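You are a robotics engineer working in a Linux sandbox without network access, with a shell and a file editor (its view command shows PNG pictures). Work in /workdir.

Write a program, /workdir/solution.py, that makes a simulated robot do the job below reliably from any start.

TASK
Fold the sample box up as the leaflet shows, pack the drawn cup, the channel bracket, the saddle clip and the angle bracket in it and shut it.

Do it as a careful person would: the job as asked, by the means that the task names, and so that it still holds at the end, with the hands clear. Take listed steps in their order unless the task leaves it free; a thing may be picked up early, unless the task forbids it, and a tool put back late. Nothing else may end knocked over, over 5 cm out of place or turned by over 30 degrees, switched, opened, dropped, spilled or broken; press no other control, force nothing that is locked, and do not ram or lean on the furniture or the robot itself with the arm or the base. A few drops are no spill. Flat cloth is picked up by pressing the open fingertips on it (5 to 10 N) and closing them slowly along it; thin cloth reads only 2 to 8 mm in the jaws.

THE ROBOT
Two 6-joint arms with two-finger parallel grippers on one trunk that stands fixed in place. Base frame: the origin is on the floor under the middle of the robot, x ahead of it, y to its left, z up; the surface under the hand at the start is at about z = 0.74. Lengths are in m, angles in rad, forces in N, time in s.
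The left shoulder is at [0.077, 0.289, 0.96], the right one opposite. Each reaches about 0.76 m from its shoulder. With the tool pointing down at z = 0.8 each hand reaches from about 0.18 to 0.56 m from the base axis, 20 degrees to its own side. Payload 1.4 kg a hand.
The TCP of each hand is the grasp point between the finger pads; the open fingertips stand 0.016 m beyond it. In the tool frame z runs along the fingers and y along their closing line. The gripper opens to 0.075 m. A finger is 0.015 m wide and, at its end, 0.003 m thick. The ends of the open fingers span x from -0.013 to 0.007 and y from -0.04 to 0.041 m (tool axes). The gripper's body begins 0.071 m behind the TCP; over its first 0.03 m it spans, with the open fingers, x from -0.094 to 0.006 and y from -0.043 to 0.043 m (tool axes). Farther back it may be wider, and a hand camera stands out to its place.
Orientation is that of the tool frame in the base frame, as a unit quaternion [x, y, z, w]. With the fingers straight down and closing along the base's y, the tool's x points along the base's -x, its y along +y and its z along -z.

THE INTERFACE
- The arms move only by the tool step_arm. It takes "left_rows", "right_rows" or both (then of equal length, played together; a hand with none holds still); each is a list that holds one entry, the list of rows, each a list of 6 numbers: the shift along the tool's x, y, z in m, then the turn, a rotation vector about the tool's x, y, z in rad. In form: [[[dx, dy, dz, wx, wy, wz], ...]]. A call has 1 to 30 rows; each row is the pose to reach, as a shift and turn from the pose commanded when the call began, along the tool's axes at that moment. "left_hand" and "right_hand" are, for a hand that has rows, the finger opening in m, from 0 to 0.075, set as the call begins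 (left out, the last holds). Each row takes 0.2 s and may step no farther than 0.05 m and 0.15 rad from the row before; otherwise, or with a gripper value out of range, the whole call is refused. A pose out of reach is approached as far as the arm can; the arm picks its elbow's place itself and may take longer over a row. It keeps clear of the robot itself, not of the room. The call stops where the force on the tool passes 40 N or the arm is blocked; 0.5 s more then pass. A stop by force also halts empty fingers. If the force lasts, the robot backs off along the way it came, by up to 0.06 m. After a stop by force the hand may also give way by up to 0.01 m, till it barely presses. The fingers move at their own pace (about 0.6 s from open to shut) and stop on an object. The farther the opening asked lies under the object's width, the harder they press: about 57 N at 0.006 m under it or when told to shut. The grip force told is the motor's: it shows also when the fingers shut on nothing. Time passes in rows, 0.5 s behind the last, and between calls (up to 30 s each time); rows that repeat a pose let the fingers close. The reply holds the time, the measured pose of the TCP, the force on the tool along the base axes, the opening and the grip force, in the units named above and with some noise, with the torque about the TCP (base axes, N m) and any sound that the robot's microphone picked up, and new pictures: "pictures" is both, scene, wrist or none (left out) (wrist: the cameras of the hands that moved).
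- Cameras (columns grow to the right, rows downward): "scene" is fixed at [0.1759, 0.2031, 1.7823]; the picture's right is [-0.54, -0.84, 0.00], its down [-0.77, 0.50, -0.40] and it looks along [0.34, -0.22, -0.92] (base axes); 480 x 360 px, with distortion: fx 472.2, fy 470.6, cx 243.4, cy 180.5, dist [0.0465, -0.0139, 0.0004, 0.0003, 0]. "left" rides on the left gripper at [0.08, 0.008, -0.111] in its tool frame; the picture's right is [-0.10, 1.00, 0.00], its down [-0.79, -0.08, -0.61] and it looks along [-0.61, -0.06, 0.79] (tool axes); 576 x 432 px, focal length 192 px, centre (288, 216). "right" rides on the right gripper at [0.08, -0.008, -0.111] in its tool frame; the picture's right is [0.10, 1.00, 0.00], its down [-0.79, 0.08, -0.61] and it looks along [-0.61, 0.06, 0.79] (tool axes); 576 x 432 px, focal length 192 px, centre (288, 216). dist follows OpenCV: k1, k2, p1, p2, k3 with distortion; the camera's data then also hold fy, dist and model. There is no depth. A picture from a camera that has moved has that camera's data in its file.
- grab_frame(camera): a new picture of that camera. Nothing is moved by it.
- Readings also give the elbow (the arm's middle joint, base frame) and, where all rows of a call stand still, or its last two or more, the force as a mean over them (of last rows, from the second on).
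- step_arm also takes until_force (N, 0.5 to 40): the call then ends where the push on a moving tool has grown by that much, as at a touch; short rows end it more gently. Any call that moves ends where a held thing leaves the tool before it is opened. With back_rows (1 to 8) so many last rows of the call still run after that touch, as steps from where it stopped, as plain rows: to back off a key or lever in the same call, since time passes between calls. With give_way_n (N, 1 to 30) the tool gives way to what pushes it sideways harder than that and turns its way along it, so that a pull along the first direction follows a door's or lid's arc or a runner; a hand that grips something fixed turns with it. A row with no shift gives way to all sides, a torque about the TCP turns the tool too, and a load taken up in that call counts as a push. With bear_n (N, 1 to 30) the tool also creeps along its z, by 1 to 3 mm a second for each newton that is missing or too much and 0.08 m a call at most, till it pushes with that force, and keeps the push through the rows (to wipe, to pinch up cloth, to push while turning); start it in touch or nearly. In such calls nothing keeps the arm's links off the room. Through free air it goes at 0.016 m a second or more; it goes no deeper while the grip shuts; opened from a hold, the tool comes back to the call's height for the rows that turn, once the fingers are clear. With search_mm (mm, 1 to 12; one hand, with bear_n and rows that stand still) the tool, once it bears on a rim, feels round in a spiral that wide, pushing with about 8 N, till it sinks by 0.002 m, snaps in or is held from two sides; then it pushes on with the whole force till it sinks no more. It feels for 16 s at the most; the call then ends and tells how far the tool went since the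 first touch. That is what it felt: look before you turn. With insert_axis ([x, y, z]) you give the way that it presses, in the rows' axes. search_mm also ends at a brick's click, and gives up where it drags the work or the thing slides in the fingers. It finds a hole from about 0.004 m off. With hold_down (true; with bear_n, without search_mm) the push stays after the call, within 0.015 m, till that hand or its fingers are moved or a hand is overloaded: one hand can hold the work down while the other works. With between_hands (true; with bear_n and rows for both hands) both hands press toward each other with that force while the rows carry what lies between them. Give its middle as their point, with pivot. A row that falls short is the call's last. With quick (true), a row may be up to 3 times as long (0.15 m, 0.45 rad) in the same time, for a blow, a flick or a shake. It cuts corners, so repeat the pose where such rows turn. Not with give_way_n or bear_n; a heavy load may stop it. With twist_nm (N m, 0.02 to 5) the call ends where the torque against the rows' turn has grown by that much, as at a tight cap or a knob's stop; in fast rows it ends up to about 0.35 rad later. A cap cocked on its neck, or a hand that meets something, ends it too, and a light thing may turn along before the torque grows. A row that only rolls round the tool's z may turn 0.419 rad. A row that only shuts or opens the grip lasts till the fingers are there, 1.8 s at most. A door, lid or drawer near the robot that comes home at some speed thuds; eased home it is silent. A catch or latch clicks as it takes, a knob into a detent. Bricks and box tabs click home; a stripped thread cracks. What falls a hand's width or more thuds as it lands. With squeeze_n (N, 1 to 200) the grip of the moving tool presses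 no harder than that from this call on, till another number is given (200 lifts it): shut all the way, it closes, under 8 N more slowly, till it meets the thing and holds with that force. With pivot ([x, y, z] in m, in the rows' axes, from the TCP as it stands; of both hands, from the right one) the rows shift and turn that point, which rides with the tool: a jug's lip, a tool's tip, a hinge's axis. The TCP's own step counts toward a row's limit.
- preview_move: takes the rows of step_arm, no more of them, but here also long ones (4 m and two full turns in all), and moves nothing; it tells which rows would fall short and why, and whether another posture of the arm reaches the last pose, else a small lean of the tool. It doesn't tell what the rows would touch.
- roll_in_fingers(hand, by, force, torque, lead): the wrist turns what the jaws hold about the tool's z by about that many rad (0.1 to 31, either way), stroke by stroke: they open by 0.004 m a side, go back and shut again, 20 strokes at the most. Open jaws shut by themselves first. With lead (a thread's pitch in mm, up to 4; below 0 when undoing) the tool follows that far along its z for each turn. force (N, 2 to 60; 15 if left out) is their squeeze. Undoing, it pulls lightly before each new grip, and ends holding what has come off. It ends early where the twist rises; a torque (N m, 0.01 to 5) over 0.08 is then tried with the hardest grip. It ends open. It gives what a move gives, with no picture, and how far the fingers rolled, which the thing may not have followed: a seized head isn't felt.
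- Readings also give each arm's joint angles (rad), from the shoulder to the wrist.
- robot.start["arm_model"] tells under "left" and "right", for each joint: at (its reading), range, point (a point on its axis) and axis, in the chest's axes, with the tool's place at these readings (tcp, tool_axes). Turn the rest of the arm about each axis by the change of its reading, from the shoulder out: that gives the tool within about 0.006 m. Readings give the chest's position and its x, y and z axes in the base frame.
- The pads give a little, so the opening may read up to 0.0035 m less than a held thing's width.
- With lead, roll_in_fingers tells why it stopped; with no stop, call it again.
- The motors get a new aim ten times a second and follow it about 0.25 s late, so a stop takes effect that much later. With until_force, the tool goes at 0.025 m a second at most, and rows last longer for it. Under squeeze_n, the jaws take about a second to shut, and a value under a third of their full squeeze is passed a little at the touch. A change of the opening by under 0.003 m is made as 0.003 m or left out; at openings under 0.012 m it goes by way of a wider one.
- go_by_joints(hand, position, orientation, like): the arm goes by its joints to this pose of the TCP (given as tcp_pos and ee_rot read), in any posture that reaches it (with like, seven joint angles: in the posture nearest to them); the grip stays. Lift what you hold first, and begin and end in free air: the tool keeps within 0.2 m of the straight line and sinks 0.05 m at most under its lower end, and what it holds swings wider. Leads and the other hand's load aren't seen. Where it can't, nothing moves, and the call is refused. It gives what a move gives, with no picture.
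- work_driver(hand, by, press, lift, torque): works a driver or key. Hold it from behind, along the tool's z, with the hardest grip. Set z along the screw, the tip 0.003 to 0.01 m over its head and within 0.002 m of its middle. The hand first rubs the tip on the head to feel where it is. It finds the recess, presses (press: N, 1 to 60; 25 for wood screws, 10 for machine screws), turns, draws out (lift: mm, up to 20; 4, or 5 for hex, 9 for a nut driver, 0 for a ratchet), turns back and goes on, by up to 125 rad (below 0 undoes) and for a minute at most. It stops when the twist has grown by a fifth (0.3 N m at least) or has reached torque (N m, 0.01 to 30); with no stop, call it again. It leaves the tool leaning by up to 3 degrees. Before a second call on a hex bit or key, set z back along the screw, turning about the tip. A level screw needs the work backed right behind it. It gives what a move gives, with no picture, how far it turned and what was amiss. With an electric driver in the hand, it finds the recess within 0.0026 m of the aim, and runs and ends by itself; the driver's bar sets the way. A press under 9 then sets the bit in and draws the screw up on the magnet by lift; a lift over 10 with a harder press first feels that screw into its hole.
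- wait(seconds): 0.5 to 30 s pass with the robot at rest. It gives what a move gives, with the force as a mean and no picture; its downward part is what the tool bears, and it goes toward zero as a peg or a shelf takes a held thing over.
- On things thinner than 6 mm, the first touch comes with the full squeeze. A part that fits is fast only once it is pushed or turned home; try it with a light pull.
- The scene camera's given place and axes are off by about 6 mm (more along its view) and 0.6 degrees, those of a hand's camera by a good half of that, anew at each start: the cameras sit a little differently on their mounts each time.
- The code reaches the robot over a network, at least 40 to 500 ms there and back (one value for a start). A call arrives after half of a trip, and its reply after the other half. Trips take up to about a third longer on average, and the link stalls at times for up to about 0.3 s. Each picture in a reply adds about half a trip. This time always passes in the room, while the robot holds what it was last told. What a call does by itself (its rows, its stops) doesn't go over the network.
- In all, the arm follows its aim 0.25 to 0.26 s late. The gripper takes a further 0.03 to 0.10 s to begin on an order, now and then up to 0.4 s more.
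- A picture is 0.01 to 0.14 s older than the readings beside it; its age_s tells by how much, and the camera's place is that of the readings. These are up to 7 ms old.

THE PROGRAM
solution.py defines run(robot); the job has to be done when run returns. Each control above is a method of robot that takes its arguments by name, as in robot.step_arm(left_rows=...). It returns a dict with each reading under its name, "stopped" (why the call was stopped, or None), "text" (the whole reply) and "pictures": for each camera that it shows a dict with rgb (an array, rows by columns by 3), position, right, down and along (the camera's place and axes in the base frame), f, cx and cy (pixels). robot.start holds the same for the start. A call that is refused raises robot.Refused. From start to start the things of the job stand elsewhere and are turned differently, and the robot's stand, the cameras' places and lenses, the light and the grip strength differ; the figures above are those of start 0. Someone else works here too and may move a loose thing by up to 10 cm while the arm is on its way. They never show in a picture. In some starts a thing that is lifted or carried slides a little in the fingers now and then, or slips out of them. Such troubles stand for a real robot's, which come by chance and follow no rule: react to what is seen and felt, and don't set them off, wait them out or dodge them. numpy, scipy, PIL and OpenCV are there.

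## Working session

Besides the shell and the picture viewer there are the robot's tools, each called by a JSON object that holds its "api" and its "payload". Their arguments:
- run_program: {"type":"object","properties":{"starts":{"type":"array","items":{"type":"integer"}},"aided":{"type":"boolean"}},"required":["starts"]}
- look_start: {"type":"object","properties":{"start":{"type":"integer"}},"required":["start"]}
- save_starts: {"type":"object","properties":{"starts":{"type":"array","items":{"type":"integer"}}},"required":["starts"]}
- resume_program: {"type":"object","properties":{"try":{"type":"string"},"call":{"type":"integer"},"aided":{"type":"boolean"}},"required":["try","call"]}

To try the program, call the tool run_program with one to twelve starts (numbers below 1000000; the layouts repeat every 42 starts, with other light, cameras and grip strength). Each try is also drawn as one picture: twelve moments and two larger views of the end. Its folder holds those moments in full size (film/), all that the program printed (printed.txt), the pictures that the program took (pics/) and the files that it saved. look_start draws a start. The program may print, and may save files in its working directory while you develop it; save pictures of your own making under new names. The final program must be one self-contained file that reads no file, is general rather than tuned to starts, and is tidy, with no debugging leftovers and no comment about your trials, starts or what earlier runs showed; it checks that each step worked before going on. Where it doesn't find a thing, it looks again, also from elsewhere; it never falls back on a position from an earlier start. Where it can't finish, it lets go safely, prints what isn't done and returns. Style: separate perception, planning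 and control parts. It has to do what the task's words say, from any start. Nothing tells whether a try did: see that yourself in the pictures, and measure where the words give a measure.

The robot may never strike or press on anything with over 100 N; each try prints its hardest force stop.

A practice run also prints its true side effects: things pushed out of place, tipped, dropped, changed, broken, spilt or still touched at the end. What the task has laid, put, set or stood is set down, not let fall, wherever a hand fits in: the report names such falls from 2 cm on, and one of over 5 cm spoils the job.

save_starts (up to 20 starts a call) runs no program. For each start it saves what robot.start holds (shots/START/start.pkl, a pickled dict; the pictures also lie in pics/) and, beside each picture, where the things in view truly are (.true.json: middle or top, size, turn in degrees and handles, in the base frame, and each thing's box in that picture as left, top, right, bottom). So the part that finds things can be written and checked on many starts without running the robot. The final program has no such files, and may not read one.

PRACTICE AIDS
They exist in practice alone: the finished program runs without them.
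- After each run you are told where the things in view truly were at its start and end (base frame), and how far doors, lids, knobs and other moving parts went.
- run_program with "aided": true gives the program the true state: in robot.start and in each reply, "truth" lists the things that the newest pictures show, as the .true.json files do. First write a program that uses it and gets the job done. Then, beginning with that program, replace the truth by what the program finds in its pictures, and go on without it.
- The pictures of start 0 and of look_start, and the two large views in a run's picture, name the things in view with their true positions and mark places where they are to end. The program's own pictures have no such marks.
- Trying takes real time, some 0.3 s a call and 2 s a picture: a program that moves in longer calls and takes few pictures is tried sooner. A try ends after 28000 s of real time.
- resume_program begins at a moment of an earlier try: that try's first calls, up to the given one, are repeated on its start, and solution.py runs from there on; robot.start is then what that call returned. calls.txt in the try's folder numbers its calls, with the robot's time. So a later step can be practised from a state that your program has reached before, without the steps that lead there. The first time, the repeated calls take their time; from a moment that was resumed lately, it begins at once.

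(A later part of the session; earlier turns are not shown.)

```bash
cd /workdir; cat src/s9a_moves.py
```

```text
# ======================================================================================== control: moves on card and parts

class Crease:
    """A crease as a hand works on it: a point of it, the way out over the flat panel, and the way along it to the hand's camera."""
    SITES = {'inner': ((-12, -139.4), (0, -1), (-1, 0), 46.6, 0), 'front': ((-5, -81.6), (0, -1), (-1, 0), 51, 0),
             'back': ((-15, 81.6), (0, 1), (-1, 0), 51.1, 12), 'flap': ((-12, 285.7), (0, 1), (-1, 0), 42.8, 0)}
    for end, s in ENDS.items():
        SITES.update({end + ' side': ((s * 86.6, -55), (s, 0), (0, -1), 51, 10), end + ' wing': ((s * 82.1, 249), (s, 0), (0, 1), 42.9, 12),
                      end + ' front ear': ((s * 86.6, -78.2), (s, 0), (0, -1), 51, 0), end + ' back ear': ((s * 86.6, 78.2), (s, 0), (0, 1), 51, 0)})

    def __init__(self, box, name):
        origin, outward, along, self.length, self.lean = self.SITES[name]
        self.origin, self.outward, self.along = box.at(*origin, 1.5), box.way(*outward, 0), box.way(*along, 0)

    def way(self, angle):
        return self.outward * np.cos(rad(angle)) + UP * np.sin(rad(angle))

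    def at(self, reach, angle=0, height=0):
        return self.origin + (self.way(angle) * reach + UP * height) / 1000

    def polar(self, place):
        """The angle and the reach of a place, as at() takes them."""
        out, up = (place - self.origin) @ self.outward, (place - self.origin) @ UP
        return 90 - np.degrees(np.arctan2(out, up)), 1000 * np.hypot(out, up)

    def tool(self, tilt):
        return frame(-self.way(90 + tilt) * np.cos(rad(self.lean)) - self.along * np.sin(rad(self.lean)), self.along)

    def fingertip(self, gap, outer):
        """The lowest corner of the finger on the panel's side of the hand, or of the other one."""
        return np.array([0.004 * (self.lean > 0), np.sign(self.tool(0)[:, 1] @ self.outward) * (gap if outer else -gap) / 2, TIP[2]])

    def beyond(self, wall, bend, reach):
        """A place on the outer face of the panel that follows this crease's wall, when the two are bent against each other."""
        return self.at(self.length, wall) + (reach * self.way(wall + bend) + 1.5 * self.way(wall + bend - 90)) / 1000

    def on_inner(self, wall, bend, reach):
        """The same for the inner wall, which follows the front wall by way of the rim."""
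        return self.beyond(wall, bend, reach) + 0.0068 * self.way(wall + bend / 2)


def press(arm, p, R, force):
    """Comes down on a place and bears on it."""
    arm.move((p + 0.01 * UP, R))
    arm.settle()
    arm.move((p, R), (p, R, force), step=0.008, hold=1)


def drag(rig, strokes):
    """Presses both hands' closed fingertips on the flat blank and takes it along."""
    down = -9 * UP
    rig.move({arm: [(start + 0.02 * UP, R), (start, R), (start, R, down)] for arm, (start, _, R) in strokes.items()}, step=0.01, hold=1)
    pulls = {arm: down + 5 * unit(end - start) for arm, (start, end, _) in strokes.items()}
    rig.move({arm: [(start, R, pulls[arm]), (end, R, pulls[arm])] for arm, (start, end, R) in strokes.items()}, step=0.012, hold=1)
    ends = {arm: (np.r_[arm.pose()[0][:2], end[2]], R) for arm, (_, end, R) in strokes.items()}
    rig.move({arm: [(p, R, down), (p, R), (p + 0.06 * UP, R)] for arm, (p, R) in ends.items()})


def wall_pose(box, name, height=0, along=0):
    """The pose for pinching the front wall or the far side from above."""
    return box.at(*{'front': (along, -78.2), 'far side': (86.6, along - 10)}[name], 36 + height), Crease(box, name).tool(0)


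def pinch_wall(arm, box, name, squeeze, along=0):
    arm.move(wall_pose(box, name, 40, along), wall_pose(box, name, 0, along), gap=0.035, step=0.015)
    arm.settle()
    arm.move(gap=0.0, squeeze_n=squeeze, hold=6)


def release_wall(arm):
    arm.move(arm.goal[:2], gap=0.035, squeeze_n=200, hold=2)
    arm.rise(0.06)


def slide(arm, box, name, goal):
    """Pinches a standing wall and slides the box to the goal by it."""
    pinch_wall(arm, box, name, 30)
    arm.move(*[wall_pose(box.towards(goal, share), name) for share in np.linspace(0, 1, 5)], step=0.015, turn=0.05, hold=1)
    arm.settle()
    release_wall(arm)


def stroke(arm, crease, angle, behind, tilt):
    """One fingertip holds the card down behind the crease; the other hooks the flat panel's cut edge, and the hand tips it up.

    Tells whether the edge stayed on the finger.
    """
    gap = min(FULL_GAP, (crease.length + behind + 7) / 1000)
    p, level, tipped, force = crease.at(-behind, 0, 1.5), crease.tool(tilt), crease.tool(angle), -25 * UP
    pull = force - 3 * crease.outward
    arm.use_point(crease.fingertip(gap, outer=False))
    arm.move((p + 0.02 * UP, level), gap=gap)
    arm.anchor()
    press(arm, p, level, force)
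    # The outer fingertip sticks on the table until the tipping has eased it, so the tipping begins slowly.
    arm.point = crease.fingertip(gap - 0.006, outer=False)
    arm.move((p, level, pull), (p, crease.tool(5), pull), gap=0.02, squeeze_n=12, turn=0.01)
    arm.point = crease.fingertip(max(arm.opening, gap - 0.01), outer=False)
    arm.move((p, tipped, pull), turn=0.05)
    arm.rig.wait(1.2)
    hooked = arm.opening > 0.036
    arm.move((p, tipped), (p + 0.007 * UP, tipped), (p + 0.03 * UP, tipped), gap=gap, step=0.012)
    return hooked


def loosen(arm, crease, angles, behind):
    """Strokes a flat panel up to each of the angles, after which its edge stays clear of the table."""
    for angle in angles:
        if not any(stroke(arm, crease, angle, behind, tilt) for tilt in (-3.2, -4.8, -2)):
            raise Trouble('the finger slips off the edge of the card')


def push_over(arm, crease, start, top):
    """Gets a fingertip under a raised panel's edge and pushes it far past upright, so that it springs back to about upright."""
    gap, R, length = (crease.length + 8) / 1000, crease.tool(0), crease.length
    height = length * np.sin(rad(start))

    def tip(angle):
        depth = np.clip(height - 4, 0 if angle < 60 else 10, 12)
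        return (crease.at(length, angle, -depth) if angle < 90 else crease.at(length - depth, angle)) + 0.0015 * crease.way(angle - 90)

    arm.use_point(crease.fingertip(gap, outer=True))
    arm.move((crease.at(length + 6, 0, 15 + height), R), gap=gap, squeeze_n=200)
    arm.move((tip(start) + 0.006 * crease.outward, R), step=0.01)
    arm.settle()
    onward = 0.0
    for i, angle in enumerate([start, *np.arange(start + 10, 76, 12)]):
        onward += 2.5 * (i == 1)
        arm.move((tip(angle), R, onward * crease.way(angle + 90) - np.interp(angle, (20, 70), (7, 2)) * crease.way(angle)), step=0.006)
        onward = np.clip(onward + 0.8 * arm.lack(crease.way(angle + 90))[0] * (i > 0), 0, 8)
    onward, inward, radius, aim, dwell = max(onward, 3), 2.0, length - 10, None, 0
    for _ in range(20):
        now, reach = crease.polar(arm.pose()[0])
        dwell += now > top - 3 or dwell > 0
        if dwell > 4:
            break
        onward = np.clip(onward + (0 if aim is None else np.clip(0.25 * (aim - now), -2, 1.8)), 0, 15)
        inward, aim = np.clip(inward + 0.3 * (reach - radius), -5, 5), min(now + 12, top)
        arm.move((crease.at(radius, aim), R, onward * crease.way(now + 96) - inward * crease.way(now)), step=0.006, hold=3 * (dwell > 0))
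    arm.move(*[(tip(angle) + 0.006 * crease.way(angle - 90), R) for angle in np.arange(top, 65, -12)], step=0.012)
    arm.rise(0.03)


def ear_pose(box, name, angle, side=88, height=0, turn=None):
    """The pose for pinching an ear from above. The hand is turned to suit the ear's fold, or else by turn."""
    crease, s = Crease(box, name), ENDS[name.split()[0]]

    def way(fold):
        return crease.along * np.cos(rad(fold)) + crease.way(side + 90) * np.sin(rad(fold))

    return crease.at(34 + height, side) + way(angle) * (0.038 + 0.006 * s), frame(-crease.way(88), s * way(angle if turn is None else turn))


def ear_range(arm, box, name, top):
    """The first and the last fold up to top at which the wrist can follow an ear."""
    within = [angle for angle in np.arange(top, max(0, box.folds[name]) - 2, -2)[::-1] if arm.slack(*ear_pose(box, name, angle)) > 0.02]
    if len(within) < 10:
        raise Trouble(f'the {name} is out of reach')
    return within[0], within[-1]


def turn_ear(arm, box, name, top):
    """Pinches an ear and turns it far in, so that it springs back to about square."""
    now, side = box.folds[name], box.folds[name.split()[0] + ' side']
    first, last = ear_range(arm, box, name, top)
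    arm.move(ear_pose(box, name, now, side, 35, first), gap=0.04, squeeze_n=200)
    arm.move(ear_pose(box, name, now, side, 0, first), step=0.015)
    arm.move(ear_pose(box, name, first, side), gap=0.0, hold=3)
    arm.move(*[ear_pose(box, name, angle) for angle in np.linspace(first, last, 21)], turn=0.14)
    arm.rig.wait(5)
    arm.move(*[ear_pose(box, name, angle) for angle in np.linspace(last, 95, 8)], turn=0.14)
    arm.move(gap=0.024, hold=1)
    arm.move(ear_pose(box, name, 95, height=45))


class FrontLift:
    """Lifts the front wall by the inner wall's edge with the outer fingertip. Folds are (wall, bend of the inner wall against it)."""
    GAP, TILT = 0.06, -10

    def __init__(self, arm, box, depth):
        self.arm, self.crease = arm, Crease(box, 'front')
        self.R, self.start = self.crease.tool(self.TILT), (box.folds['front'], box.folds['rim'] + box.folds['inner'])
        self.depth = min(depth, self.edge(*self.start)[2] - TABLE - 0.0015)

    def edge(self, wall, bend):
        return self.crease.on_inner(wall, bend, 46.6)

    def tip(self, wall, bend):
        if wall + bend < 90 + self.TILT:
            return self.edge(wall, bend) - self.depth * self.crease.way(90 + self.TILT)
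        return self.crease.on_inner(wall, bend, 46.6 - 1000 * self.depth)

    def lift(self, *stages):
        arm, crease, way = self.arm, self.crease, [np.array(self.start)]
        arm.use_point(crease.fingertip(self.GAP, outer=True))
        arm.move((self.edge(*self.start) + 0.012 * crease.outward + 0.025 * UP, self.R), gap=self.GAP, squeeze_n=200)
        arm.move((self.tip(*self.start) + 0.007 * crease.outward, self.R), step=0.01)
        arm.settle()
        for stage in stages:
            way += list(np.linspace(way[-1], stage, 2 + int(abs(sum(stage) - sum(way[-1])) / 16))[1:])
        onward = inward = 0.0
        for i, folds in enumerate(way + way[-1:]):
            low = sum(folds) < 45
            out = unit(self.edge(*folds) - crease.origin) if low else crease.way(sum(folds))
            ahead = np.cross(np.cross(crease.outward, UP), out)
            onward, inward = onward + 1.2 * (i == 1), 4.5 if low else inward
            arm.move((self.tip(*folds), self.R, onward * ahead - inward * out), step=0.006)
            more = (arm.lack(ahead)[0] * (i > 0), 0) if low else arm.lack(ahead, -out)
            onward, inward = np.clip(onward + 0.8 * more[0], 0, 9), np.clip(inward + 0.8 * more[1], -6, 8)

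    def begin(self):
        """A first lift, after which the edge stands high enough for a deeper hold."""
        self.lift((35, 35))
        self.arm.rig.wait(3)
        self.arm.move(*[(self.tip(angle, angle) + 0.008 * self.crease.way(2 * angle - 90), self.R) for angle in np.linspace(35, 16, 6)], step=0.015)
        self.arm.move((self.arm.goal[0] + 0.04 * UP + 0.02 * self.crease.outward, self.R))

    def crease_rim(self):
        """Stands the wall up, then bends the inner wall over with a push close to the rim, so that the wall's top crease gives too."""
        self.lift((55, 25), (88, 22))
        arm, crease, top = self.arm, self.crease, self.crease.at(51, 90)
        force, aim = 3.0, None
        for _ in range(12):
            lever = arm.pose()[0] - top
            now = np.degrees(np.arctan2(-lever @ crease.outward, lever[2]))
            if now > 88:
                break
            if aim is not None:
                force = np.clip(force + (2 if now < aim - 12 else 0.7 if now < aim - 6 else -0.7 if now > aim + 3 else 0), 0, 11)
            aim = min(max(now, 0) + 18, 95)
            arm.move((top + 0.019 * crease.way(90 + aim), self.R, force * crease.way(np.interp(now, (0, 30, 72, 78), (183, 212, 277, 283)))), step=0.006, hold=1)
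        arm.rig.wait(3)
        arm.move(*[(arm.goal[0] + up * UP + out * crease.outward, self.R) for up, out in ((0.01, 0), (0.03, 0.02), (0.05, 0.07))], step=0.012)


def roll_over(arm, box):
    """The inner fingertip pushes the inner wall over and down while the outer one backs the front wall.

    Then both pinch the walls flat and slide down them, which draws the tabs into their slots.
    """
    crease, wall, bend = Crease(box, 'front'), box.folds['front'], box.folds['rim'] + box.folds['inner']
    tilt, gap, forces = np.interp(bend, (65, 100), (-12, -30)), 0.036, np.array([2.0, 0.0])
    R, upright = crease.tool(tilt), crease.tool(0)

    def push(reach, height, R, **options):
        arm.move((crease.at(reach, 0, height), R, -forces @ (UP, crease.outward)), step=0.005, **options)
        forces[:] = np.clip(forces + 0.8 * arm.lack(-UP, -crease.outward) * (1, height < 40), (0, -2), (14, 6))

    way = [crease.on_inner(*folds, 24) for folds in ((wall, bend), (wall / 2 + 45, bend + 10), (88, max(bend + 20, 75)))]
    start = way[0] + 0.018 * crease.way(wall + bend - 90)
    arm.use_point(crease.fingertip(gap, outer=False))
    arm.move((start + 0.03 * UP, R), (start, R), gap=gap, squeeze_n=200, step=0.015)
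    arm.move(*[(p, R) for p in way], step=0.008)
    arm.use_point(crease.fingertip(gap, outer=True))
    for i, height in enumerate([*np.linspace(np.clip(box.local(arm.goal[0])[2] - 4, 24, 56), 24, 5), 24]):
        push(2.5, height, crease.tool(min(0, tilt + 12 + 9 * i)))
    if arm.pose()[0][2] > TABLE + 0.04:
        raise Trouble('the inner wall does not go down')
    for gap, height in ((0.026, 20), (0.016, 16)):
        arm.point = crease.fingertip(gap, outer=True)
        push(1.5, height, upright, gap=gap, hold=2)
    arm.use_point(TIP)
    for _ in range(3):
        arm.move((crease.at(-2, 0, 16), crease.tool(-8)), gap=0.0, turn=0.035, hold=2)
        arm.move((crease.at(-3.4, 0, 16), upright), turn=0.05, hold=1)
        if arm.opening < 0.011:
            break
    arm.move(gap=0.0, squeeze_n=12, hold=3)
    for force in (10, 15, 20, 25) * (0.005 < arm.opening < 0.013):
        arm.move((crease.at(-3.4, 0, 7), upright, -force * UP), step=0.005, hold=2)
        if arm.pose()[0][2] < TABLE + 0.009:
            break
    arm.move((arm.pose()[0], upright, -4 * UP), hold=1)
    arm.move(gap=0.03, squeeze_n=200, hold=2)
    arm.rise(0.08)


def press_rim(arm, box):
    """Pushes the rim down, harder and harder, until the tabs click."""
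    p, R = box.at(0, -77.5, 54), box.tool((0, 0, -1), (-1, 0, 0))
    arm.move((p + 0.03 * UP, R), gap=0.0, squeeze_n=200, hold=1)
    press(arm, p, R, -10 * UP)
    for force in (18, 25, 30):
        arm.move((p, R, -force * UP), hold=5)
        if arm.rig.clicks > 1:
            break
    arm.rise(0.04)


def wing_pose(box, wall, bend=0, back=0):
    """The pose for pinching the near wing while the back wall and the lid stand at these folds."""
    crease, angle = Crease(box, 'back'), wall + bend
    R = frame(-crease.way(90 + 0.2 * angle), crease.way(0.2 * angle))
    return crease.beyond(wall, bend, 77) + 0.063 * crease.along + 0.0295 * crease.way(angle + 90) - R[:, 2] * back / 1000, R


def lift_by_wing(arm, box):
    """Swings the lid up by its wing, which turns between the fingers, so that it stays raised."""
    start = box.folds['back'], box.folds['lid']
    arm.move(wing_pose(box, *start, back=40), gap=0.035, squeeze_n=12)
    arm.move(wing_pose(box, *start), step=0.015)
    arm.move(gap=0.0, hold=6)
    arm.move(*[wing_pose(box, *folds) for folds in np.linspace(start, (76, 0), 13)], step=0.02)
    arm.rig.wait(5)
    arm.move(*[wing_pose(box, angle) for angle in np.linspace(76, 44, 6)], step=0.02)
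    arm.move(gap=0.03, squeeze_n=200, hold=2)
    arm.move(wing_pose(box, 44, back=85))


def lid_slope(box):
    """How steeply the lid's far edge stands over the back wall's foot."""
    return box.folds['back'] + 0.75 * box.folds['lid']


def is_raised(box):
    """Whether a finger gets in behind the lid."""
    return box.folds['back'] > 12 and lid_slope(box) > 15


def sweep_pose(box, wall, bend):
    """The pose in which the outer fingertip bears on the lid from behind."""
    crease = Crease(box, 'back')
    if wall + bend < 85:
        return crease.beyond(wall, bend, 153) + 0.001 * crease.outward - 0.016 * crease.way(85), crease.tool(-5)
    return crease.beyond(wall, bend, 137), crease.tool(-5)


def sweep_folds(box, last):
    """The back wall's and the lid's folds on the way up from how they stand now."""
    start = np.array([box.folds['back'], box.folds['lid']])
    upright = (90, np.clip(start[1], 0, last))
    return [*np.linspace(start, upright, 2 + int(max(90 - start[0], 0) / 13)), *np.linspace(upright, (90, last), 4)[1:]]


def sweep(arm, box, last):
    """Pushes the lid up from behind until the back wall stands and the lid leans in by the last angle."""
    crease, folds = Crease(box, 'back'), sweep_folds(box, last)
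    p, R = sweep_pose(box, *folds[0])
    arm.move((p + 0.016 * crease.outward + 0.04 * UP, R), (p + 0.012 * crease.outward - 0.005 * UP, R), step=0.015)
    for wall, bend in folds:
        arm.move((*sweep_pose(box, wall, bend), crease.way(wall + bend + 90) - 2 * crease.way(wall + bend) * (wall + bend < 50)), step=0.012, hold=1)


def ease_back(arm, box, last):
    """After a sweep: lets the lid and the back wall spring back against the fingertip, and lifts off."""
    outward = Crease(box, 'back').outward
    poses = [sweep_pose(box, *folds) for folds in ((90, last), (90, 0), (70, 8), (50, 8), (40, 6))]
    arm.move(*[(p + 0.008 * outward, R) for p, R in poses], step=0.015)
    arm.move((arm.goal[0] + 0.015 * outward + 0.04 * UP, arm.goal[1]), (arm.goal[0] + 0.015 * outward + 0.1 * UP, arm.goal[1]))


def straddle_pose(box, bend):
    """The open hand across the hinge: the outer fingertip backs the back wall, the other one lies on the lid and keeps it at this fold."""
    wall, lid = np.array([83.6, 38.6]), np.array([-np.sin(rad(bend)), np.cos(rad(bend))])
    hinge = np.array([81.6, 52.6]) + 1.5 * lid[::-1] * (1, -1) - wall
    across = hinge + lid * (np.sqrt((hinge @ lid) ** 2 - hinge @ hinge + 70 ** 2) - hinge @ lid)
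    return box.at(0, *wall), box.tool((0, -across[1], across[0]), (-1, 0, 0))


def straddle(arm, box):
    """After a sweep: slides the hand down to the hinge without letting the lid go."""
    p, R = straddle_pose(box, 50)
    arm.move((arm.goal[0], R))
    arm.move(*[(p + box.way(0, back, up), R) for back, up in ((0.012, 0.022), (0.014, 0), (0.002, 0))], step=0.015)
    arm.move((*straddle_pose(box, 62), -2 * UP), turn=0.06)


def tuck_pose(box, bend, reach, tilt, force=(0, 0, 0), height=0):
    """A place on the lid for the front hand's inner fingertip, with the force to push with."""
    crease = Crease(box, 'back')
    return crease.beyond(90, bend, reach) + height / 1000 * UP, crease.tool(tilt), box.way(*force)


def tuck_in(arm, backing, box):
    """One fingertip presses the lid down while the other bends the flap in, until the flap has entered; then the lid goes flat."""
    crease, p, R = Crease(box, 'back'), *straddle_pose(box, 42)
    arm.move(tuck_pose(box, 52, 138, 0), tuck_pose(box, 60, 138, 0, (0, 0, -0.5)), tuck_pose(box, 66, 136, 0, (0, 0, -1)), step=0.012)
    down = 1.0
    for bend, reach, tilt, pull in ((66, 116, 0, 0.5), (66, 100, 0, 2.5), (66, 87, 0, 5), (67, 86, 2, 7), (71, 86, 5, 7), (76, 86, 8, 7), (80, 87, 11, 6), (80, 87, 11, 4)):
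        arm.rig.move({arm: [tuck_pose(box, bend, reach, tilt, (0, pull, -down))], backing: [(p, R, box.way(0, -0.9 * pull, 0))]}, step=0.008, hold=1)
        down = np.clip(down + 0.8 * arm.lack(-UP)[0], 1, 8)
    arm.point = crease.fingertip(FULL_GAP, outer=True)
    arm.rig.move({arm: [tuck_pose(box, 80, 88, 8, (0, 0, -2.5))], backing: [(p, R)]}, gaps={arm: FULL_GAP}, hold=2)
    arm.move(tuck_pose(box, 84, 90, 0, (0, 0, -3)), tuck_pose(box, 90, 90, -8, (0, 0, -6)), hold=3)
    arm.move(tuck_pose(box, 90, 92, -8, height=20), tuck_pose(box, 90, 108, 0, height=65), tuck_pose(box, 90, 130, 0, height=145), step=0.015)
    backing.move((p + box.way(0, 0.05, 0.05), R), (p + box.way(0, 0.1, 0.1), R))


def take(grip):
    """Closes on a part and lifts it just clear. Tells whether the fingers hold something of its width."""
    arm = grip.arm
    arm.move(grip.pose(grip.part, 0.026), gap=grip.gap)
    arm.settle()
    arm.move(grip.pose(grip.part), step=0.01)
    arm.settle()
    arm.move(gap=0.0, squeeze_n=30, hold=7)
    if not -0.005 < arm.opening - grip.width < 0.005:
        arm.move(gap=grip.gap, hold=2)
        arm.rise(0.04)
        return False
    arm.loaded = True
    arm.move(grip.pose(grip.part, 0.012), step=0.008)
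    return True


def set_down(grip, target):
    """Lowers the held part until it stands, lets go and rises."""
    arm = grip.arm
    press(arm, *grip.pose(target), -1.5 * UP)
    arm.loaded = False
    arm.move(grip.pose(target), gap=grip.width + 0.011, hold=3)
    arm.move(grip.pose(target, 0.025), step=0.01)
```

```bash
cd /workdir; cat src/s7_control.py src/s0_head.py
```

```text
# ======================================================================================== control

JOINT_LAG = np.array([0.004, 0.013, 0.010, 0.009, 0.008, 0.007])
JOINT_STIFFNESS = np.array([80.0, 80, 80, 10, 10, 10])
COMMAND_LOW, COMMAND_HIGH = np.maximum(JOINT_LOW + 0.01, (-9, -9, 0.38, -9, -9, -9)), JOINT_HIGH - 0.01
MOST_LEAD = 0.12
NO_FORCE = np.zeros(3)


class Stopped(Trouble):
    """The robot ended a move before its last row."""


class Rig:
    """Both arms and the newest readings."""

    def __init__(self, robot, calibration):
        self.robot, self.calibration, self.reading = robot, calibration, robot.start
        self.arms, self.clicks = {hand: Arm(self, hand) for hand in SIDE}, 0

    def call(self, control, **arguments):
        reply = getattr(self.robot, control)(**arguments)
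        self.clicks += str(reply.get('heard')).count('click')
        self.reading = {**self.reading, **reply}
        for hand, arm in self.arms.items():
            arm.adrift |= hand + ' hand out of reach' in reply['text']
        return self.reading

    def wait(self, seconds):
        self.call('wait', seconds=seconds)

    def steady(self):
        """Waits until the arms have stopped swinging."""
        for _ in range(5):
            before = [arm.read_pose()[0] for arm in self.arms.values()]
            self.wait(0.5)
            if np.linalg.norm([arm.read_pose()[0] for arm in self.arms.values()] - np.array(before)) < 0.0012:
                return

    def move(self, ways, step=0.035, turn=0.11, gaps=None, hold=0, **options):
        """Moves arms together through their waypoints, {arm: [(place, axes) or (place, axes, force), ...]}."""
        paths = {arm: arm.path(way, step, turn) for arm, way in ways.items()}
        length = max(map(len, paths.values())) + hold
        aims = [{arm: arm.aim(*path[min(i, len(path) - 1)]) for arm, path in paths.items()} for i in range(length)]
        options.update({arm.hand + '_hand': float(gap) for arm, gap in (gaps or {}).items()})
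        while aims:
            aims = self.play(within_row_limits(aims), options)
            options = {}

    def play(self, aims, options):
        """Commands the first of the poses, [{arm: (place, axes)}, ...], in one call. Gives those that are left."""
        rows, kept = aims[:20], {arm: arm.command for arm in self.arms.values()}
        for arm in rows[0]:
            (p0, R0), arm.command = arm.command, rows[-1][arm]
            options[arm.hand + '_rows'] = [[np.r_[(p - p0) @ R0, turn_between(R0, R)].tolist() for p, R in (row[arm] for row in rows)]]
        reply = self.call('step_arm', **options)
        if not reply['stopped']:
            return aims[20:]
        row = re.search(r'stopped in row (\d+).*left the tool', reply['text'])
        if row and not any(arm.loaded for arm in kept):
            # Card that slides out of the fingers is no reason to stop, but the stop has made both arms slack.
            for arm in kept:
                arm.command, arm.adrift = arm.read_pose(), True
            return [{**kept, **aim} for aim in aims[int(row[1]) - 1:]]
        for arm in kept:
            arm.take_reading()
        raise Stopped(reply['stopped'])


def within_row_limits(aims):
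    """Puts poses in between wherever one lies too far from the one before."""
    rows = [{arm: arm.command for arm in aims[0]}]
    for aim in aims:
        last = rows[-1]
        strides = {arm: (p - last[arm][0], turn_between(last[arm][1], R)) for arm, (p, R) in aim.items()}
        count = 1 + int(max(max(np.linalg.norm(shift) / 0.048, np.linalg.norm(spin) / 0.14) for shift, spin in strides.values()))
        rows += [{arm: (last[arm][0] + shift * k / count, last[arm][1] @ rotation(spin * k / count)) for arm, (shift, spin) in strides.items()}
                 for k in range(1, count + 1)]
    return rows[1:]


class Arm:
    """One soft arm. Its goal is the place of a chosen point of the hand, the tool's axes and the force to push with there.

    The commands lead the goal by the joints' friction and, up to a limit, by what the joints give under that force.
    """

    def __init__(self, rig, hand):
        self.rig, self.hand, self.point = rig, hand, TIP
        self.wobble = np.zeros(6)
        self.take_reading()

    def read_pose(self):
        reading = self.rig.reading
        return np.array(reading[self.hand + '_tcp_pos']), Rotation.from_quat(reading[self.hand + '_ee_rot']).as_matrix()

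    def take_reading(self):
        self.command, self.loaded = self.read_pose(), False
        self.drift, self.trim, self.adrift = np.zeros(6), np.zeros(6), True
        self.goal, self.q_goal = (*self.pose(), NO_FORCE), self.joints

    @property
    def other(self):
        return next(arm for arm in self.rig.arms.values() if arm is not self)

    @property
    def joints(self):
        return np.delete(self.rig.reading[self.hand + '_joint angles'], 2)

    @property
    def opening(self):
        return self.rig.reading[self.hand + '_finger_gap']

    def joint_error(self, q):
        return self.rig.calibration.joint_error(self.hand, q, self.drift) + self.wobble

    def posture(self):
        return Posture(self.hand, self.joints + self.joint_error(self.joints))

    def pose(self):
        posture = self.posture()
        return posture.p + posture.R @ self.point, posture.R

    def balls(self):
        return self.posture().balls(self.opening)

    def slack(self, p, R):
        """How far (rad) the joints stay from their limits with the chosen point at p."""
        q, slack = joints_for(self.hand, p - R @ self.point, R)
        q = q - self.joint_error(q)
        return min(slack, (q - COMMAND_LOW).min(), (COMMAND_HIGH - q).min())

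    def use_point(self, point):
        p, R, force = self.goal
        self.goal, self.point = (p + R @ (point - self.point), R, force), np.asarray(point, float)

    def path(self, way, step, turn):
        path = [self.goal]
        for p, R, *push in way:
            (p0, R0, force0), force = path[-1], np.asarray(push[0], float) if push else NO_FORCE
            spin = turn_between(R0, R)
            count = 1 + int(0.999 * max(np.linalg.norm(p - p0) / step, np.linalg.norm(spin) / turn, np.linalg.norm(force - force0) / 3))
            path += [(p0 + (p - p0) * k, R0 @ rotation(spin * k), force0 + (force - force0) * k) for k in np.arange(1, count + 1) / count]
        return path[1:]

    def aim(self, p, R, force):
        """Takes this as the goal and gives the pose to command for it."""
        q = joints_for(self.hand, p - R @ self.point, R)[0]
        posture = Posture(self.hand, q)
        give = posture.jacobian(p)[:3].T @ force / JOINT_STIFFNESS
        give *= MOST_LEAD / max(MOST_LEAD, np.linalg.norm(posture.jacobian(posture.p)[:3] @ give))
        self.drift = np.clip(self.drift + (q - self.joint_error(q) - self.q_goal) / 0.003, -1, 1)
        q = np.clip(q - self.joint_error(q), COMMAND_LOW, COMMAND_HIGH)
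        self.goal, self.q_goal = (p, R, force), q
        command = Posture(self.hand, np.clip(q + JOINT_LAG * self.drift + self.trim + give, COMMAND_LOW, COMMAND_HIGH))
        return command.p, command.R

    def move(self, *way, gap=None, **options):
        self.rig.move({self: way or [self.goal]}, gaps=None if gap is None else {self: gap}, **options)

    def rise(self, height, **options):
        """Stops pushing, then goes straight up."""
        p, R, _ = self.goal
        self.move((p, R), (p + UP * height, R), **options)

    def settle(self):
        """In free air: works off what friction has left of the way to the goal."""
        for _ in range(3):
            if np.linalg.norm(self.pose()[0] - self.goal[0]) < 0.0012:
                break
            miss = self.q_goal - self.joints
            clear = abs(miss) > 0.0012
            self.trim = self.trim + np.where(clear & (miss * self.drift > 0) & (abs(self.drift) > 0.9), miss, 0)
            self.drift = np.where(clear, np.sign(miss), self.drift)
            self.move()
        self.trim = self.trim * 0.5

    def lack(self, *ways):
        """The further force along each of these ways that would bring the chosen point to its goal."""
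        place, ways = self.pose()[0], np.array(ways)
        jacobian = ways @ self.posture().jacobian(place)[:3]
        return np.linalg.solve(jacobian / JOINT_STIFFNESS @ jacobian.T, ways @ (self.goal[0] - place))

    def anchor(self):
        """In free air: after rows that fell short, commands a pose outright, so that the next rows start from a known one."""
        p, R = self.command
        self.trim = np.zeros(6)
        if self.adrift:
            try:
                self.rig.call('go_by_joints', hand=self.hand, position=p.tolist(), orientation=Rotation.from_matrix(R).as_quat().tolist())
                self.adrift = False
            except self.rig.robot.Refused:
                pass


"""Folds the sample box, packs the four sheet-metal parts in it and shuts it.

Models      the arm, the hand, the box and the parts as plain geometry
Perception  finds table, box and parts in the pictures, and calibrates the arms on the flat blank
Control     moves the soft arms to poses and pushes with set forces
Planning    chooses places, grips and paths
Job         the steps, each of which looks, acts and checks

Lengths are in m and angles in rad, except that places on the box are in mm and its folds in degrees.
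"""
import itertools
import re
from functools import cached_property

import cv2
import numpy as np
from scipy.spatial.transform import Rotation

TABLE = 0.74
UP = np.array([0.0, 0.0, 1.0])
rad = np.radians


class Trouble(Exception):
    """A step did not come out as it should."""


def unit(v):
    return np.asarray(v, float) / np.linalg.norm(v)


def rotation(vector):
    return cv2.Rodrigues(np.asarray(vector, float))[0]


def turn_between(R0, R1):
    """Rotation vector, in the axes of R0, that leads to R1."""
    return Rotation.from_matrix(R0.T @ R1).as_rotvec()


def rx(a):
    return rotation((a, 0, 0))


def ry(a):
    return rotation((0, a, 0))


def rz(a):
    return rotation((0, 0, a))


def frame(z, x):
    """Tool axes with the fingers along z and the camera's side as near to x as can be."""
    z = unit(z)
    x = unit(np.asarray(x, float) - z * np.dot(x, z))
    return np.column_stack([x, np.cross(z, x), z])


def heading(a):
    return np.array([np.cos(a), np.sin(a), 0.0])


def wrap(a, period=2 * np.pi):
    return (a + period / 2) % period - period / 2
```

```bash
cd /workdir; cat src/s2_box.py; cat tmp/lg.py; cat mk.sh; cat dev/layer.py
```

```text
# ======================================================================================== models: box
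# The box's axes: x leads away from the robot, y from the front wall to the lid, z up. With the lid on the robot's right they are mirrored.

CARD = 0.003
ENDS = {'near': -1, 'far': 1}


def cut_blank():
    """name: (parent, a point of the crease, its axis, outline counter-clockwise) for each panel of the flat blank."""
    def both_halves(*half):
        return [*half, *[(-x, y) for x, y in half[::-1]]]

    panels = {'base': (None, (0, 0), (0, 0), both_halves((86.6, -81.6), (86.6, 81.6))),
              'front': ('base', (0, -81.6), (-1, 0), both_halves((86.6, -132.6), (86.6, -81.6))),
              'rim': ('front', (0, -132.6), (-1, 0), both_halves((83.4, -139.4), (83.4, -132.6))),
              'inner': ('rim', (0, -139.4), (-1, 0), both_halves((80.3, -186), (83.3, -139.4))),
              'back': ('base', (0, 81.6), (1, 0), both_halves((86.6, 81.6), (86.6, 132.7))),
              'lid': ('back', (0, 132.7), (1, 0), both_halves((82.1, 132.7), (82.1, 285.7))),
              'flap': ('lid', (0, 285.7), (1, 0), both_halves((77, 285.7), (65, 328.5)))}
    for end, s in ENDS.items():
        def half(*points):
            return [(s * x, y) for x, y in points][::s]

        side = end + ' side'
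        panels[side] = ('base', (s * 86.6, 0), (0, -s), half((86.6, -78.2), (137.6, -78.2), (137.6, 78.2), (86.6, 78.2)))
        panels[end + ' front ear'] = (side, (0, -78.2), (-1, 0), half((89.6, -136.5), (125.5, -136.5), (135.5, -117), (135.5, -78.2), (89.6, -78.2)))
        panels[end + ' back ear'] = (side, (0, 78.2), (1, 0), half((89.6, 78.2), (135.5, 78.2), (135.5, 116), (125.5, 135.5), (89.6, 135.5)))
        panels[end + ' wing'] = ('lid', (s * 82.1, 0), (0, -s),
                                 half((82.1, 139.5), (90, 140.5), (100, 147), (110, 159), (125, 186), (125, 263), (82.1, 279.5)))
    return panels


class Panel:
    def __init__(self, name, parent, pivot, axis, outline):
        self.name, self.parent = name, parent
        self.pivot, self.axis = np.array([*pivot, 0]) / 1000, np.array([*axis, 0.0])
        self.outline = np.array(outline, float) / 1000
        sides = np.roll(self.outline, -1, 0) - self.outline
        outward = np.c_[sides[:, 1], -sides[:, 0]] / np.linalg.norm(sides, axis=1)[:, None]
        self.normals = np.vstack([np.c_[outward, np.zeros(len(sides))], UP, -UP])
        self.limits = np.r_[(outward * self.outline).sum(1), CARD / 2, CARD / 2]

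    def outside(self, points):
        """How far points, in the flat blank, lie outside the panel."""
        beyond = points @ self.normals.T - self.limits
        return np.hypot(np.maximum(beyond[:, :-2].max(1), 0), np.maximum(beyond[:, -2:].max(1), 0))


PANELS = [Panel(name, *entry) for name, entry in cut_blank().items()]
NUMBER = {panel.name: i for i, panel in enumerate(PANELS)}


def carried_by(name):
    """Which panels turn with this panel's crease."""
    carried = np.zeros(len(PANELS), bool)
    for i, panel in enumerate(PANELS):
        carried[i] = panel.name == name or (panel.parent is not None and carried[NUMBER[panel.parent]])
    return carried


CARRIED = np.array([carried_by(panel.name) for panel in PANELS])


def sample_edges(step=0.005):
    """Points along all panel edges: place, outward way, panel, and whether the card is cut there rather than creased."""
    rows = []
    for i, panel in enumerate(PANELS):
        joined = [other for other in PANELS if other.parent == panel.name or other.name == panel.parent]
        for a, b, outward in zip(panel.outline, np.roll(panel.outline, -1, 0), panel.normals):
            count = max(1, int(np.linalg.norm(b - a) / step))
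            for share in (np.arange(count) + 0.5) / count:
                place = np.r_[a + (b - a) * share, 0]
                on_tab = panel.name == 'inner' and place[1] < -0.185 and 0.031 < abs(place[0]) < 0.064
                creased = any(other.outside((place + 0.001 * outward)[None])[0] == 0 for other in joined)
                rows.append((place + 0.0033 * on_tab * outward, outward, i, not creased))
    return [np.array(column) for column in zip(*rows)]


def sample_faces(step=0.008):
    grid = np.array([(x, y, 0) for x in np.arange(-0.14, 0.14, step) for y in np.arange(-0.19, 0.33, step)])
    within = np.array([panel.outside(grid) == 0 for panel in PANELS])
    return grid[within.any(0)], within.argmax(0)[within.any(0)]


EDGE_PLACE, EDGE_OUTWARD, EDGE_PANEL, EDGE_CUT = sample_edges()
FACE_PLACE, FACE_PANEL = sample_faces()


class Box:
    """The box as it stands: the middle of its base, its yaw, the side of its lid (1 left, -1 right) and its folds."""

    def __init__(self, middle, yaw, mirror, folds=None):
        self.middle, self.yaw, self.mirror = np.array([middle[0], middle[1], TABLE]), yaw, mirror
        self.folds = dict(folds or {panel.name: 0.0 for panel in PANELS})

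    def changed(self, middle=None, yaw=None, folds=None):
        return Box(self.middle if middle is None else middle, self.yaw if yaw is None else yaw, self.mirror, {**self.folds, **(folds or {})})

    def towards(self, goal, share):
        return self.changed(self.middle + (goal.middle - self.middle) * share, self.yaw + (goal.yaw - self.yaw) * share)

    @property
    def axes(self):
        return rz(self.yaw) * (1, self.mirror, 1)

    def at(self, x, y, z):
        return self.middle + self.way(x, y, z) / 1000

    def way(self, x, y, z):
        return self.axes @ (x, y, z)

    def tool(self, z, x):
        return frame(self.way(*z), self.way(*x))

    def local(self, place):
        return (place - self.middle) @ self.axes * 1000

    @cached_property
    def frames(self):
        """For each panel the matrix and shift that take it from the flat blank to its place in the room."""
        turns, shifts = [self.axes], [self.at(0, 0, 1.5)]
        for panel in PANELS[1:]:
            parent = NUMBER[panel.parent]
            turns.append(turns[parent] @ rotation(panel.axis * rad(self.folds[panel.name])))
            shifts.append(shifts[parent] + (turns[parent] - turns[-1]) @ panel.pivot)
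        return np.array(turns), np.array(shifts)

    def faces(self):
        turns, shifts = self.frames
        return np.einsum('nij,nj->ni', turns[FACE_PANEL], FACE_PLACE) + shifts[FACE_PANEL]

    def gap_to(self, balls):
        """The room between spheres and the panels round the base."""
        gaps = [(panel.outside((balls[:, :3] - shift) @ turn) - balls[:, 3]).min() for panel, turn, shift in zip(PANELS, *self.frames)]
        return min(gaps[1:])

    @property
    def is_shut(self):
        return min(self.folds['back'], self.folds['lid']) > 85

    def holds(self, part):
        x, y, _ = self.local(part.middle)
        return abs(x) < 80 and abs(y) < 75 and self.folds['front'] > 70

    def first_hit(self, eye, rays):
        """For each ray the distance, in ray lengths, and the number of the first panel that it meets (-1 for none)."""
        depth, which = np.full(len(rays), np.inf), np.full(len(rays), -1)
        for i, (panel, turn, shift) in enumerate(zip(PANELS, *self.frames)):
            normals = panel.normals @ turn.T
            slope = normals @ rays.T + 1e-12
            crossing = (panel.limits - normals @ (eye - shift))[:, None] / slope
            enter, leave = np.where(slope < 0, crossing, -np.inf).max(0), np.where(slope > 0, crossing, np.inf).min(0)
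            hit = (0 < enter) & (enter < leave) & (enter < depth)
            depth[hit], which[hit] = enter[hit], i
        return depth, which


import sys
exec(open('/workdir/dev/off.py').read())
r=Run(sys.argv[1]); notes=open(r.dir+'/notes.txt').read().split('\n'); c0=int(notes[0][1:].split()[0]) if 'survey' not in notes[0] and 'find the' not in notes[0] else 0
hand={'r':'right','l':'left'}[sys.argv[2]]; a,b=int(sys.argv[3]),int(sys.argv[4]); names=[{'fw':'front wall','wt':'wall top','iw':'inner wall','ls':'left side','rs':'right side','lfe':'left front ear','rfe':'right front ear','lbe':'left back ear','rbe':'right back ear','bw':'back wall','fl':'lid flap','lw':'left lid wing','rw':'right lid wing'}.get(n,n) for n in sys.argv[5:]]
lk=[l for l in r.dump['looks'] if l[0]+c0<=a]; box=mkbox(lk[-1][4]); T={}
for i,(n,kw,rep) in enumerate(r.log):
    for t in rep.get('truth') or []: T[t['name']]=t
    if not a<=i+c0+1<=b or hand+'_joint angles' not in rep: continue
    P={}
    for h in SIDE:
        goal,point,err=rep['arms'][h]; q=np.delete(rep[h+'_joint angles'],2); P[h]=Posture(h,q+err)
    goal,point,err=rep['arms'][hand]; p=P[hand].p+P[hand].R@point
    gap=balls_apart(*[P[h].balls(rep[h+'_finger_gap']) for h in SIDE])
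    I=lambda v: ','.join(str(int(round(x))) for x in v)
    print(i+c0+1,n[:1]+str(len(kw.get(hand+'_rows',[[]])[0])),'G',I(box.local(goal[0])),'at',I(box.local(p)),'F',I(goal[2]@box.axes),'ft',I(np.array(rep[hand+'_ft_force'])@box.axes),'g%.0f'%(rep[hand+'_finger_gap']*1000),*(['rot',I(np.degrees(turn_between(goal[1],P[hand].R))),'ap%.0f'%(gap*1000),'sl%.2f'%joints_for(hand,P[hand].p,P[hand].R)[1]] if os.environ.get('X') else []),rep.get('stopped') and 'STOP' or '|',I([T['sample box '+n]['now'] for n in names]))
# mk.sh [stop_step|-] [run step]  : builds the development solution.py, optionally resuming RUN at STEP
cd /workdir; cat src/s*.py dev/layer.py > solution.py
if [ -n "$1" ] && [ "$1" != "-" ]; then echo "STOP_AT = $1" >> solution.py; fi
if [ -n "$2" ]; then python3 - $2 $3 <<'P'
import sys,glob,pickle,zlib,base64
d=sorted(glob.glob(f'/workdir/runs/{sys.argv[1]}*'),key=len)[0]; D=pickle.load(open(d+'/log.pkl','rb'))[1]; k=int(sys.argv[2])
if k<20: n,st=D['states'][k]
else: n=k; k,st=D['moments'][n]
open('/workdir/solution.py','a').write('RESUME = %r\n'%base64.b64encode(zlib.compress(pickle.dumps((k,n,st),2))).decode()); print('resume',d.split('/')[-1],'call',n)
P
fi
python3 -c "exec(open('/workdir/solution.py').read())"


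# ---------------------------------------------------------------- development layer
import pickle, base64, traceback, time, zlib
np.set_printoptions(precision=3, suppress=True, linewidth=200)
TRUTH, DUMP, NOTES, LOG, COUNT = {}, {}, [], [], {'scene': 0, 'left': 0, 'right': 0}
RESUME = None; STEP = [0]; CLOCK = [0]; CALL0 = [0]; STOP_AT = None; JOB = [None]
def note(*a):
    NOTES.append(f"[{len(LOG) + CALL0[0]} t{CLOCK[0]:.0f}] " + ' '.join(f'{x:.3g}' if isinstance(x, float) else str(x) for x in a))
_print = print
def print(*a): note('PRINT', *a); _print(*a)
def absorb(r):
    CLOCK[0] = r.get('clock', CLOCK[0])
    for t in r.get('truth') or []: TRUTH[t['name']] = dict(t, call=len(LOG))
class Recorder:
    def __init__(s, robot): s._r = robot; s.start = robot.start; s.Refused = robot.Refused; absorb(robot.start)
    def __getattr__(s, name):
        f = getattr(s._r, name)
        def call(**kw):
            try: r = f(**kw)
            except s.Refused as e: note('REFUSED', name, str(e)[:200]); raise
            small = {k: v for k, v in r.items() if k != 'pictures'}
            small['pictures'] = {c: {k: v for k, v in p.items() if k != 'rgb'} for c, p in (r.get('pictures') or {}).items()}
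            for c in small['pictures']: COUNT[c] += 1; small['pictures'][c]['index'] = COUNT[c]
            if JOB[0]: small['arms'] = {a.hand: (a.goal, a.point, a.joint_error(a.joints)) for a in JOB[0].arms}
            LOG.append((name, kw, small)); absorb(r)
            for l in r['text'].split('\n'):
                if l != 'taken' and (not l.startswith(('left', 'right', 'chest', 'clock', 'stops so', 'truth')) or 'reach' in l or 'short' in l): note('   >', l[:170])
            return r
        return call
_view = Eyes.view
def view(self, camera):
    v = _view(self, camera); v.index = COUNT[camera]; DUMP.setdefault('views', {})[camera, v.index] = (len(LOG), v.joints, self.tints[camera], {h: (a.balls().astype('f4')) for h, a in self.rig.arms.items()}, v.drift); SEEN.append((camera, v.index)); return v
Eyes.view = view; SEEN = []
def plain(o):
    if isinstance(o, dict): return {k: plain(v) for k, v in o.items() if k not in ('frames', 'shape', 'rig')}
    if isinstance(o, (list, tuple)): return type(o)(plain(v) for v in o)
    if hasattr(o, '__dict__'): return {'__class__': type(o).__name__, **plain(o.__dict__)}
    return o
def true_name(n, mirror):
    n = {'front': 'front wall', 'rim': 'wall top', 'inner': 'inner wall', 'back': 'back wall', 'flap': 'lid flap'}.get(n, n).replace('wing', 'lid wing')
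    return 'sample box ' + n.replace('near', 'left' if mirror > 0 else 'right').replace('far', 'right' if mirror > 0 else 'left')
def true_pose():
    T = TRUTH.get('sample box')
    return (np.array(T['centre']), wrap(rad(T['yaw']), np.pi), T['tilt']) if T else None
def gauge():
    return DUMP.get('gauge')
def from_truth(p):
    c, yaw, g = gauge(); return g + rz(yaw) @ ((np.array(p) - c) * [1, 1, 0])
TOLD = {}
_look = Job.look
def look(self, arm, *searches):
    n0 = len(SEEN); before = self.box; t0 = time.process_time(); QUAL.clear()
    try: return _look(self, arm, *searches)
    finally:
        b = self.box; loose = {n for r in searches for ns in r for n in ns}; out = []
        for n, a in b.folds.items():
            t = TRUTH.get(true_name(n, b.mirror), {}); tv = t.get('now') if t.get('call', -99) >= len(LOG) - 3 else None
            if n in loose or abs(a - TOLD.get(n, 0)) > 4 or (tv is not None and abs(tv - a) > 5):
                out.append(''.join(w[0] for w in n.split()) + (n[1] if ' ' not in n else '') + f'={a:.0f}' + (f'({tv:.0f})' if tv is not None else '')); TOLD[n] = a
        e = ''
        if true_pose() and gauge():
            p, yaw, tilt = true_pose(); d = (b.middle - from_truth(p)) * 1000; e = f"err {d[0]:.0f},{d[1]:.0f},{np.degrees(wrap(b.yaw - yaw - gauge()[1], np.pi)):.0f}" + (f' TILT{tilt}' if tilt else '')
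        note('look', ','.join(f'{c[0]}{i}' for c, i in SEEN[n0:]), 'q' + '/'.join(f'{q:.2f}:{a:.0f}' for q, a in QUAL), f'at {b.middle[0] * 1000:.0f},{b.middle[1] * 1000:.0f},{np.degrees(b.yaw):.0f}', e, f'w{abs(arm.wobble).max() * 1000:.0f}', *out)
        DUMP.setdefault('looks', []).append((len(LOG), SEEN[n0:], plain(before), searches, plain(b)))
        DUMP.setdefault('moments', {})[len(LOG) + CALL0[0]] = (STEP[0], state(self))
Job.look = look; QUAL = []
_bq = box_quality
def box_quality(*a): r = _bq(*a); QUAL.append(r); return r
_np = Job.note_parts
def note_parts(self, views, near=None):
    r = _np(self, views, near); note('parts', ','.join(f'{v.camera[0]}{v.index}' for v in views), *[part_note(self.room.parts[n]) for n in r])
    if STEP[0]: DUMP.setdefault('moments', {})[len(LOG) + CALL0[0]] = (STEP[0], state(self))
    DUMP.setdefault('partlooks', []).append((len(LOG), [(v.camera, v.index) for v in views], near, plain(self.box))); return r
Job.note_parts = note_parts
def part_note(P):
    t = TRUTH.get(P.name); s = f"{P.name[:3]} {P.match:.2f} {P.middle[0] * 1000:.0f},{P.middle[1] * 1000:.0f}"
    if t and gauge(): s += f" ({np.linalg.norm((P.middle - from_truth(t['centre']))[:2]) * 1000:.0f}mm {np.degrees(wrap(P.yaw - rad(t['yaw']) - gauge()[1], P.shape.period)):.0f}d" + (f" TILT{t['tilt']}" if t.get('tilt') else '') + ')'
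    return s
_survey = Job.survey
def survey(self):
    _survey(self); b = self.box
    if true_pose(): p, yaw, _ = true_pose(); DUMP['gauge'] = (p, wrap(b.yaw - yaw, np.pi), b.middle)
    DUMP['cal'] = self.calibration.values.copy(); DUMP['table'] = plain(self.room.table); DUMP['box0'] = plain(b)
    note('survey', 'mirror', b.mirror, f'at {b.middle[0] * 1000:.0f},{b.middle[1] * 1000:.0f},{np.degrees(b.yaw):.0f}', 'edge', self.room.table.limits[0], 'leaflet', self.room.table.tall[:, 0].min(), *[part_note(P) for P in self.room.parts.values()])
Job.survey = survey
def traced(name, obj=None):
    f = getattr(obj, name) if obj else globals()[name]
    def g(*a, **k):
        note(name, *[round(x) if isinstance(x, float) else x for x in a if isinstance(x, (int, float, str))], *[f"{x.arm.hand[0]} {x.part.name[:3]} w{x.width * 1000:.0f} tilt{np.degrees(np.arccos(-x.axes[2, 2])):.0f}" for x in a if isinstance(x, Grip)])
        r = f(*a, **k)
        if name == 'stroke': NOTES[-1] += f' -> {r}'
        if name == 'take': note('   took', r, round(a[0].arm.opening * 1000, 1))
        return r
    setattr(obj, name, g) if obj else globals().__setitem__(name, g)
for n in 'drag slide stroke push_over turn_ear roll_over press_rim lift_by_wing sweep ease_back straddle tuck_in take set_down'.split(): traced(n)
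traced('begin', FrontLift); traced('crease_rim', FrontLift); traced('let_go', Job); traced('locate', Job); traced('search_parts', Job)
BIAS = [0, 0, 0]
_tuck = tuck_in
def tuck_in(arm, backing, box):
    real = tuck_pose
    globals()['tuck_pose'] = lambda b, *a, **k: (lambda r: (r[0] + b.way(*BIAS) / 1000, *r[1:]))(real(b, *a, **k))
    try: _tuck(arm, backing, box)
    finally: globals()['tuck_pose'] = real
def state(job):
    return dict(cal=job.calibration.values.copy(), arms={a.hand: plain(a.__dict__) for a in job.arms}, reading={k: v for k, v in job.rig.reading.items() if k not in ('pictures', 'truth')}, clicks=job.rig.clicks,
                tints=dict(job.eyes.tints), room=plain(job.room), holds=dict(job.holds), standing=set(job.standing), gauge=gauge())
def restore(job, st):
    job.calibration.values[:] = st['cal']; job.rig.reading = dict(st['reading']); job.rig.clicks = st['clicks']; job.eyes.tints = st['tints']; job.eyes.samples = {}; job.holds = st['holds']; job.standing = st.get('standing') or {n for n, a in st['room']['box']['folds'].items() if a > 58}; DUMP['gauge'] = st['gauge']
    for a in job.arms: a.__dict__.update(st['arms'][a.hand])
    r = st['room']; b = r['box']; job.room.box = Box(b['middle'], b['yaw'], b['mirror'], b['folds']); t = Table.__new__(Table); t.__dict__.update({k: v for k, v in r['table'].items() if k != '__class__'}); job.room.table = t
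    job.room.parts = {n: Part(n, p['middle'], p['yaw'], p['match']) for n, p in r['parts'].items()}
    DUMP['cal'] = st['cal']; DUMP['table'] = r['table']
TRIES = {}; MAX_TRIES = 2
class Enough(BaseException): pass
_attempt = Job.attempt
def attempt(self, title, step):
    k = [t for t, _ in self.steps()].index(title)
    if RESUME and k < RESUME[0]: return True
    DUMP.setdefault('states', {})[k] = (len(LOG) + CALL0[0], state(self))
    if k == STOP_AT: raise Enough
    note(f'=== {k}', title); STEP[0] = k
    def counted():
        TRIES[k] = TRIES.get(k, 0) + 1
        if TRIES[k] > MAX_TRIES: raise Enough
        step()
    return _attempt(self, title, counted)
Job.attempt = attempt
def run(robot):
    global RESUME
    t0 = time.process_time()
    try:
        rec = Recorder(robot)
        if RESUME:
            RESUME = pickle.loads(zlib.decompress(base64.b64decode(RESUME))); CALL0[0] = RESUME[1]; rec.start = {**RESUME[2]['reading'], 'pictures': {}}
        job = JOB[0] = Job(rec)
        if RESUME: restore(job, RESUME[2])
        job.work()
    except Enough: pass
    except Exception: note(traceback.format_exc()); _print(traceback.format_exc()[-300:])
    finally:
        note('cpu', round(time.process_time() - t0))
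        open('notes.txt', 'w').write('\n'.join(NOTES) + '\n'); pickle.dump((LOG, plain(DUMP)), open('log.pkl', 'wb'))
```

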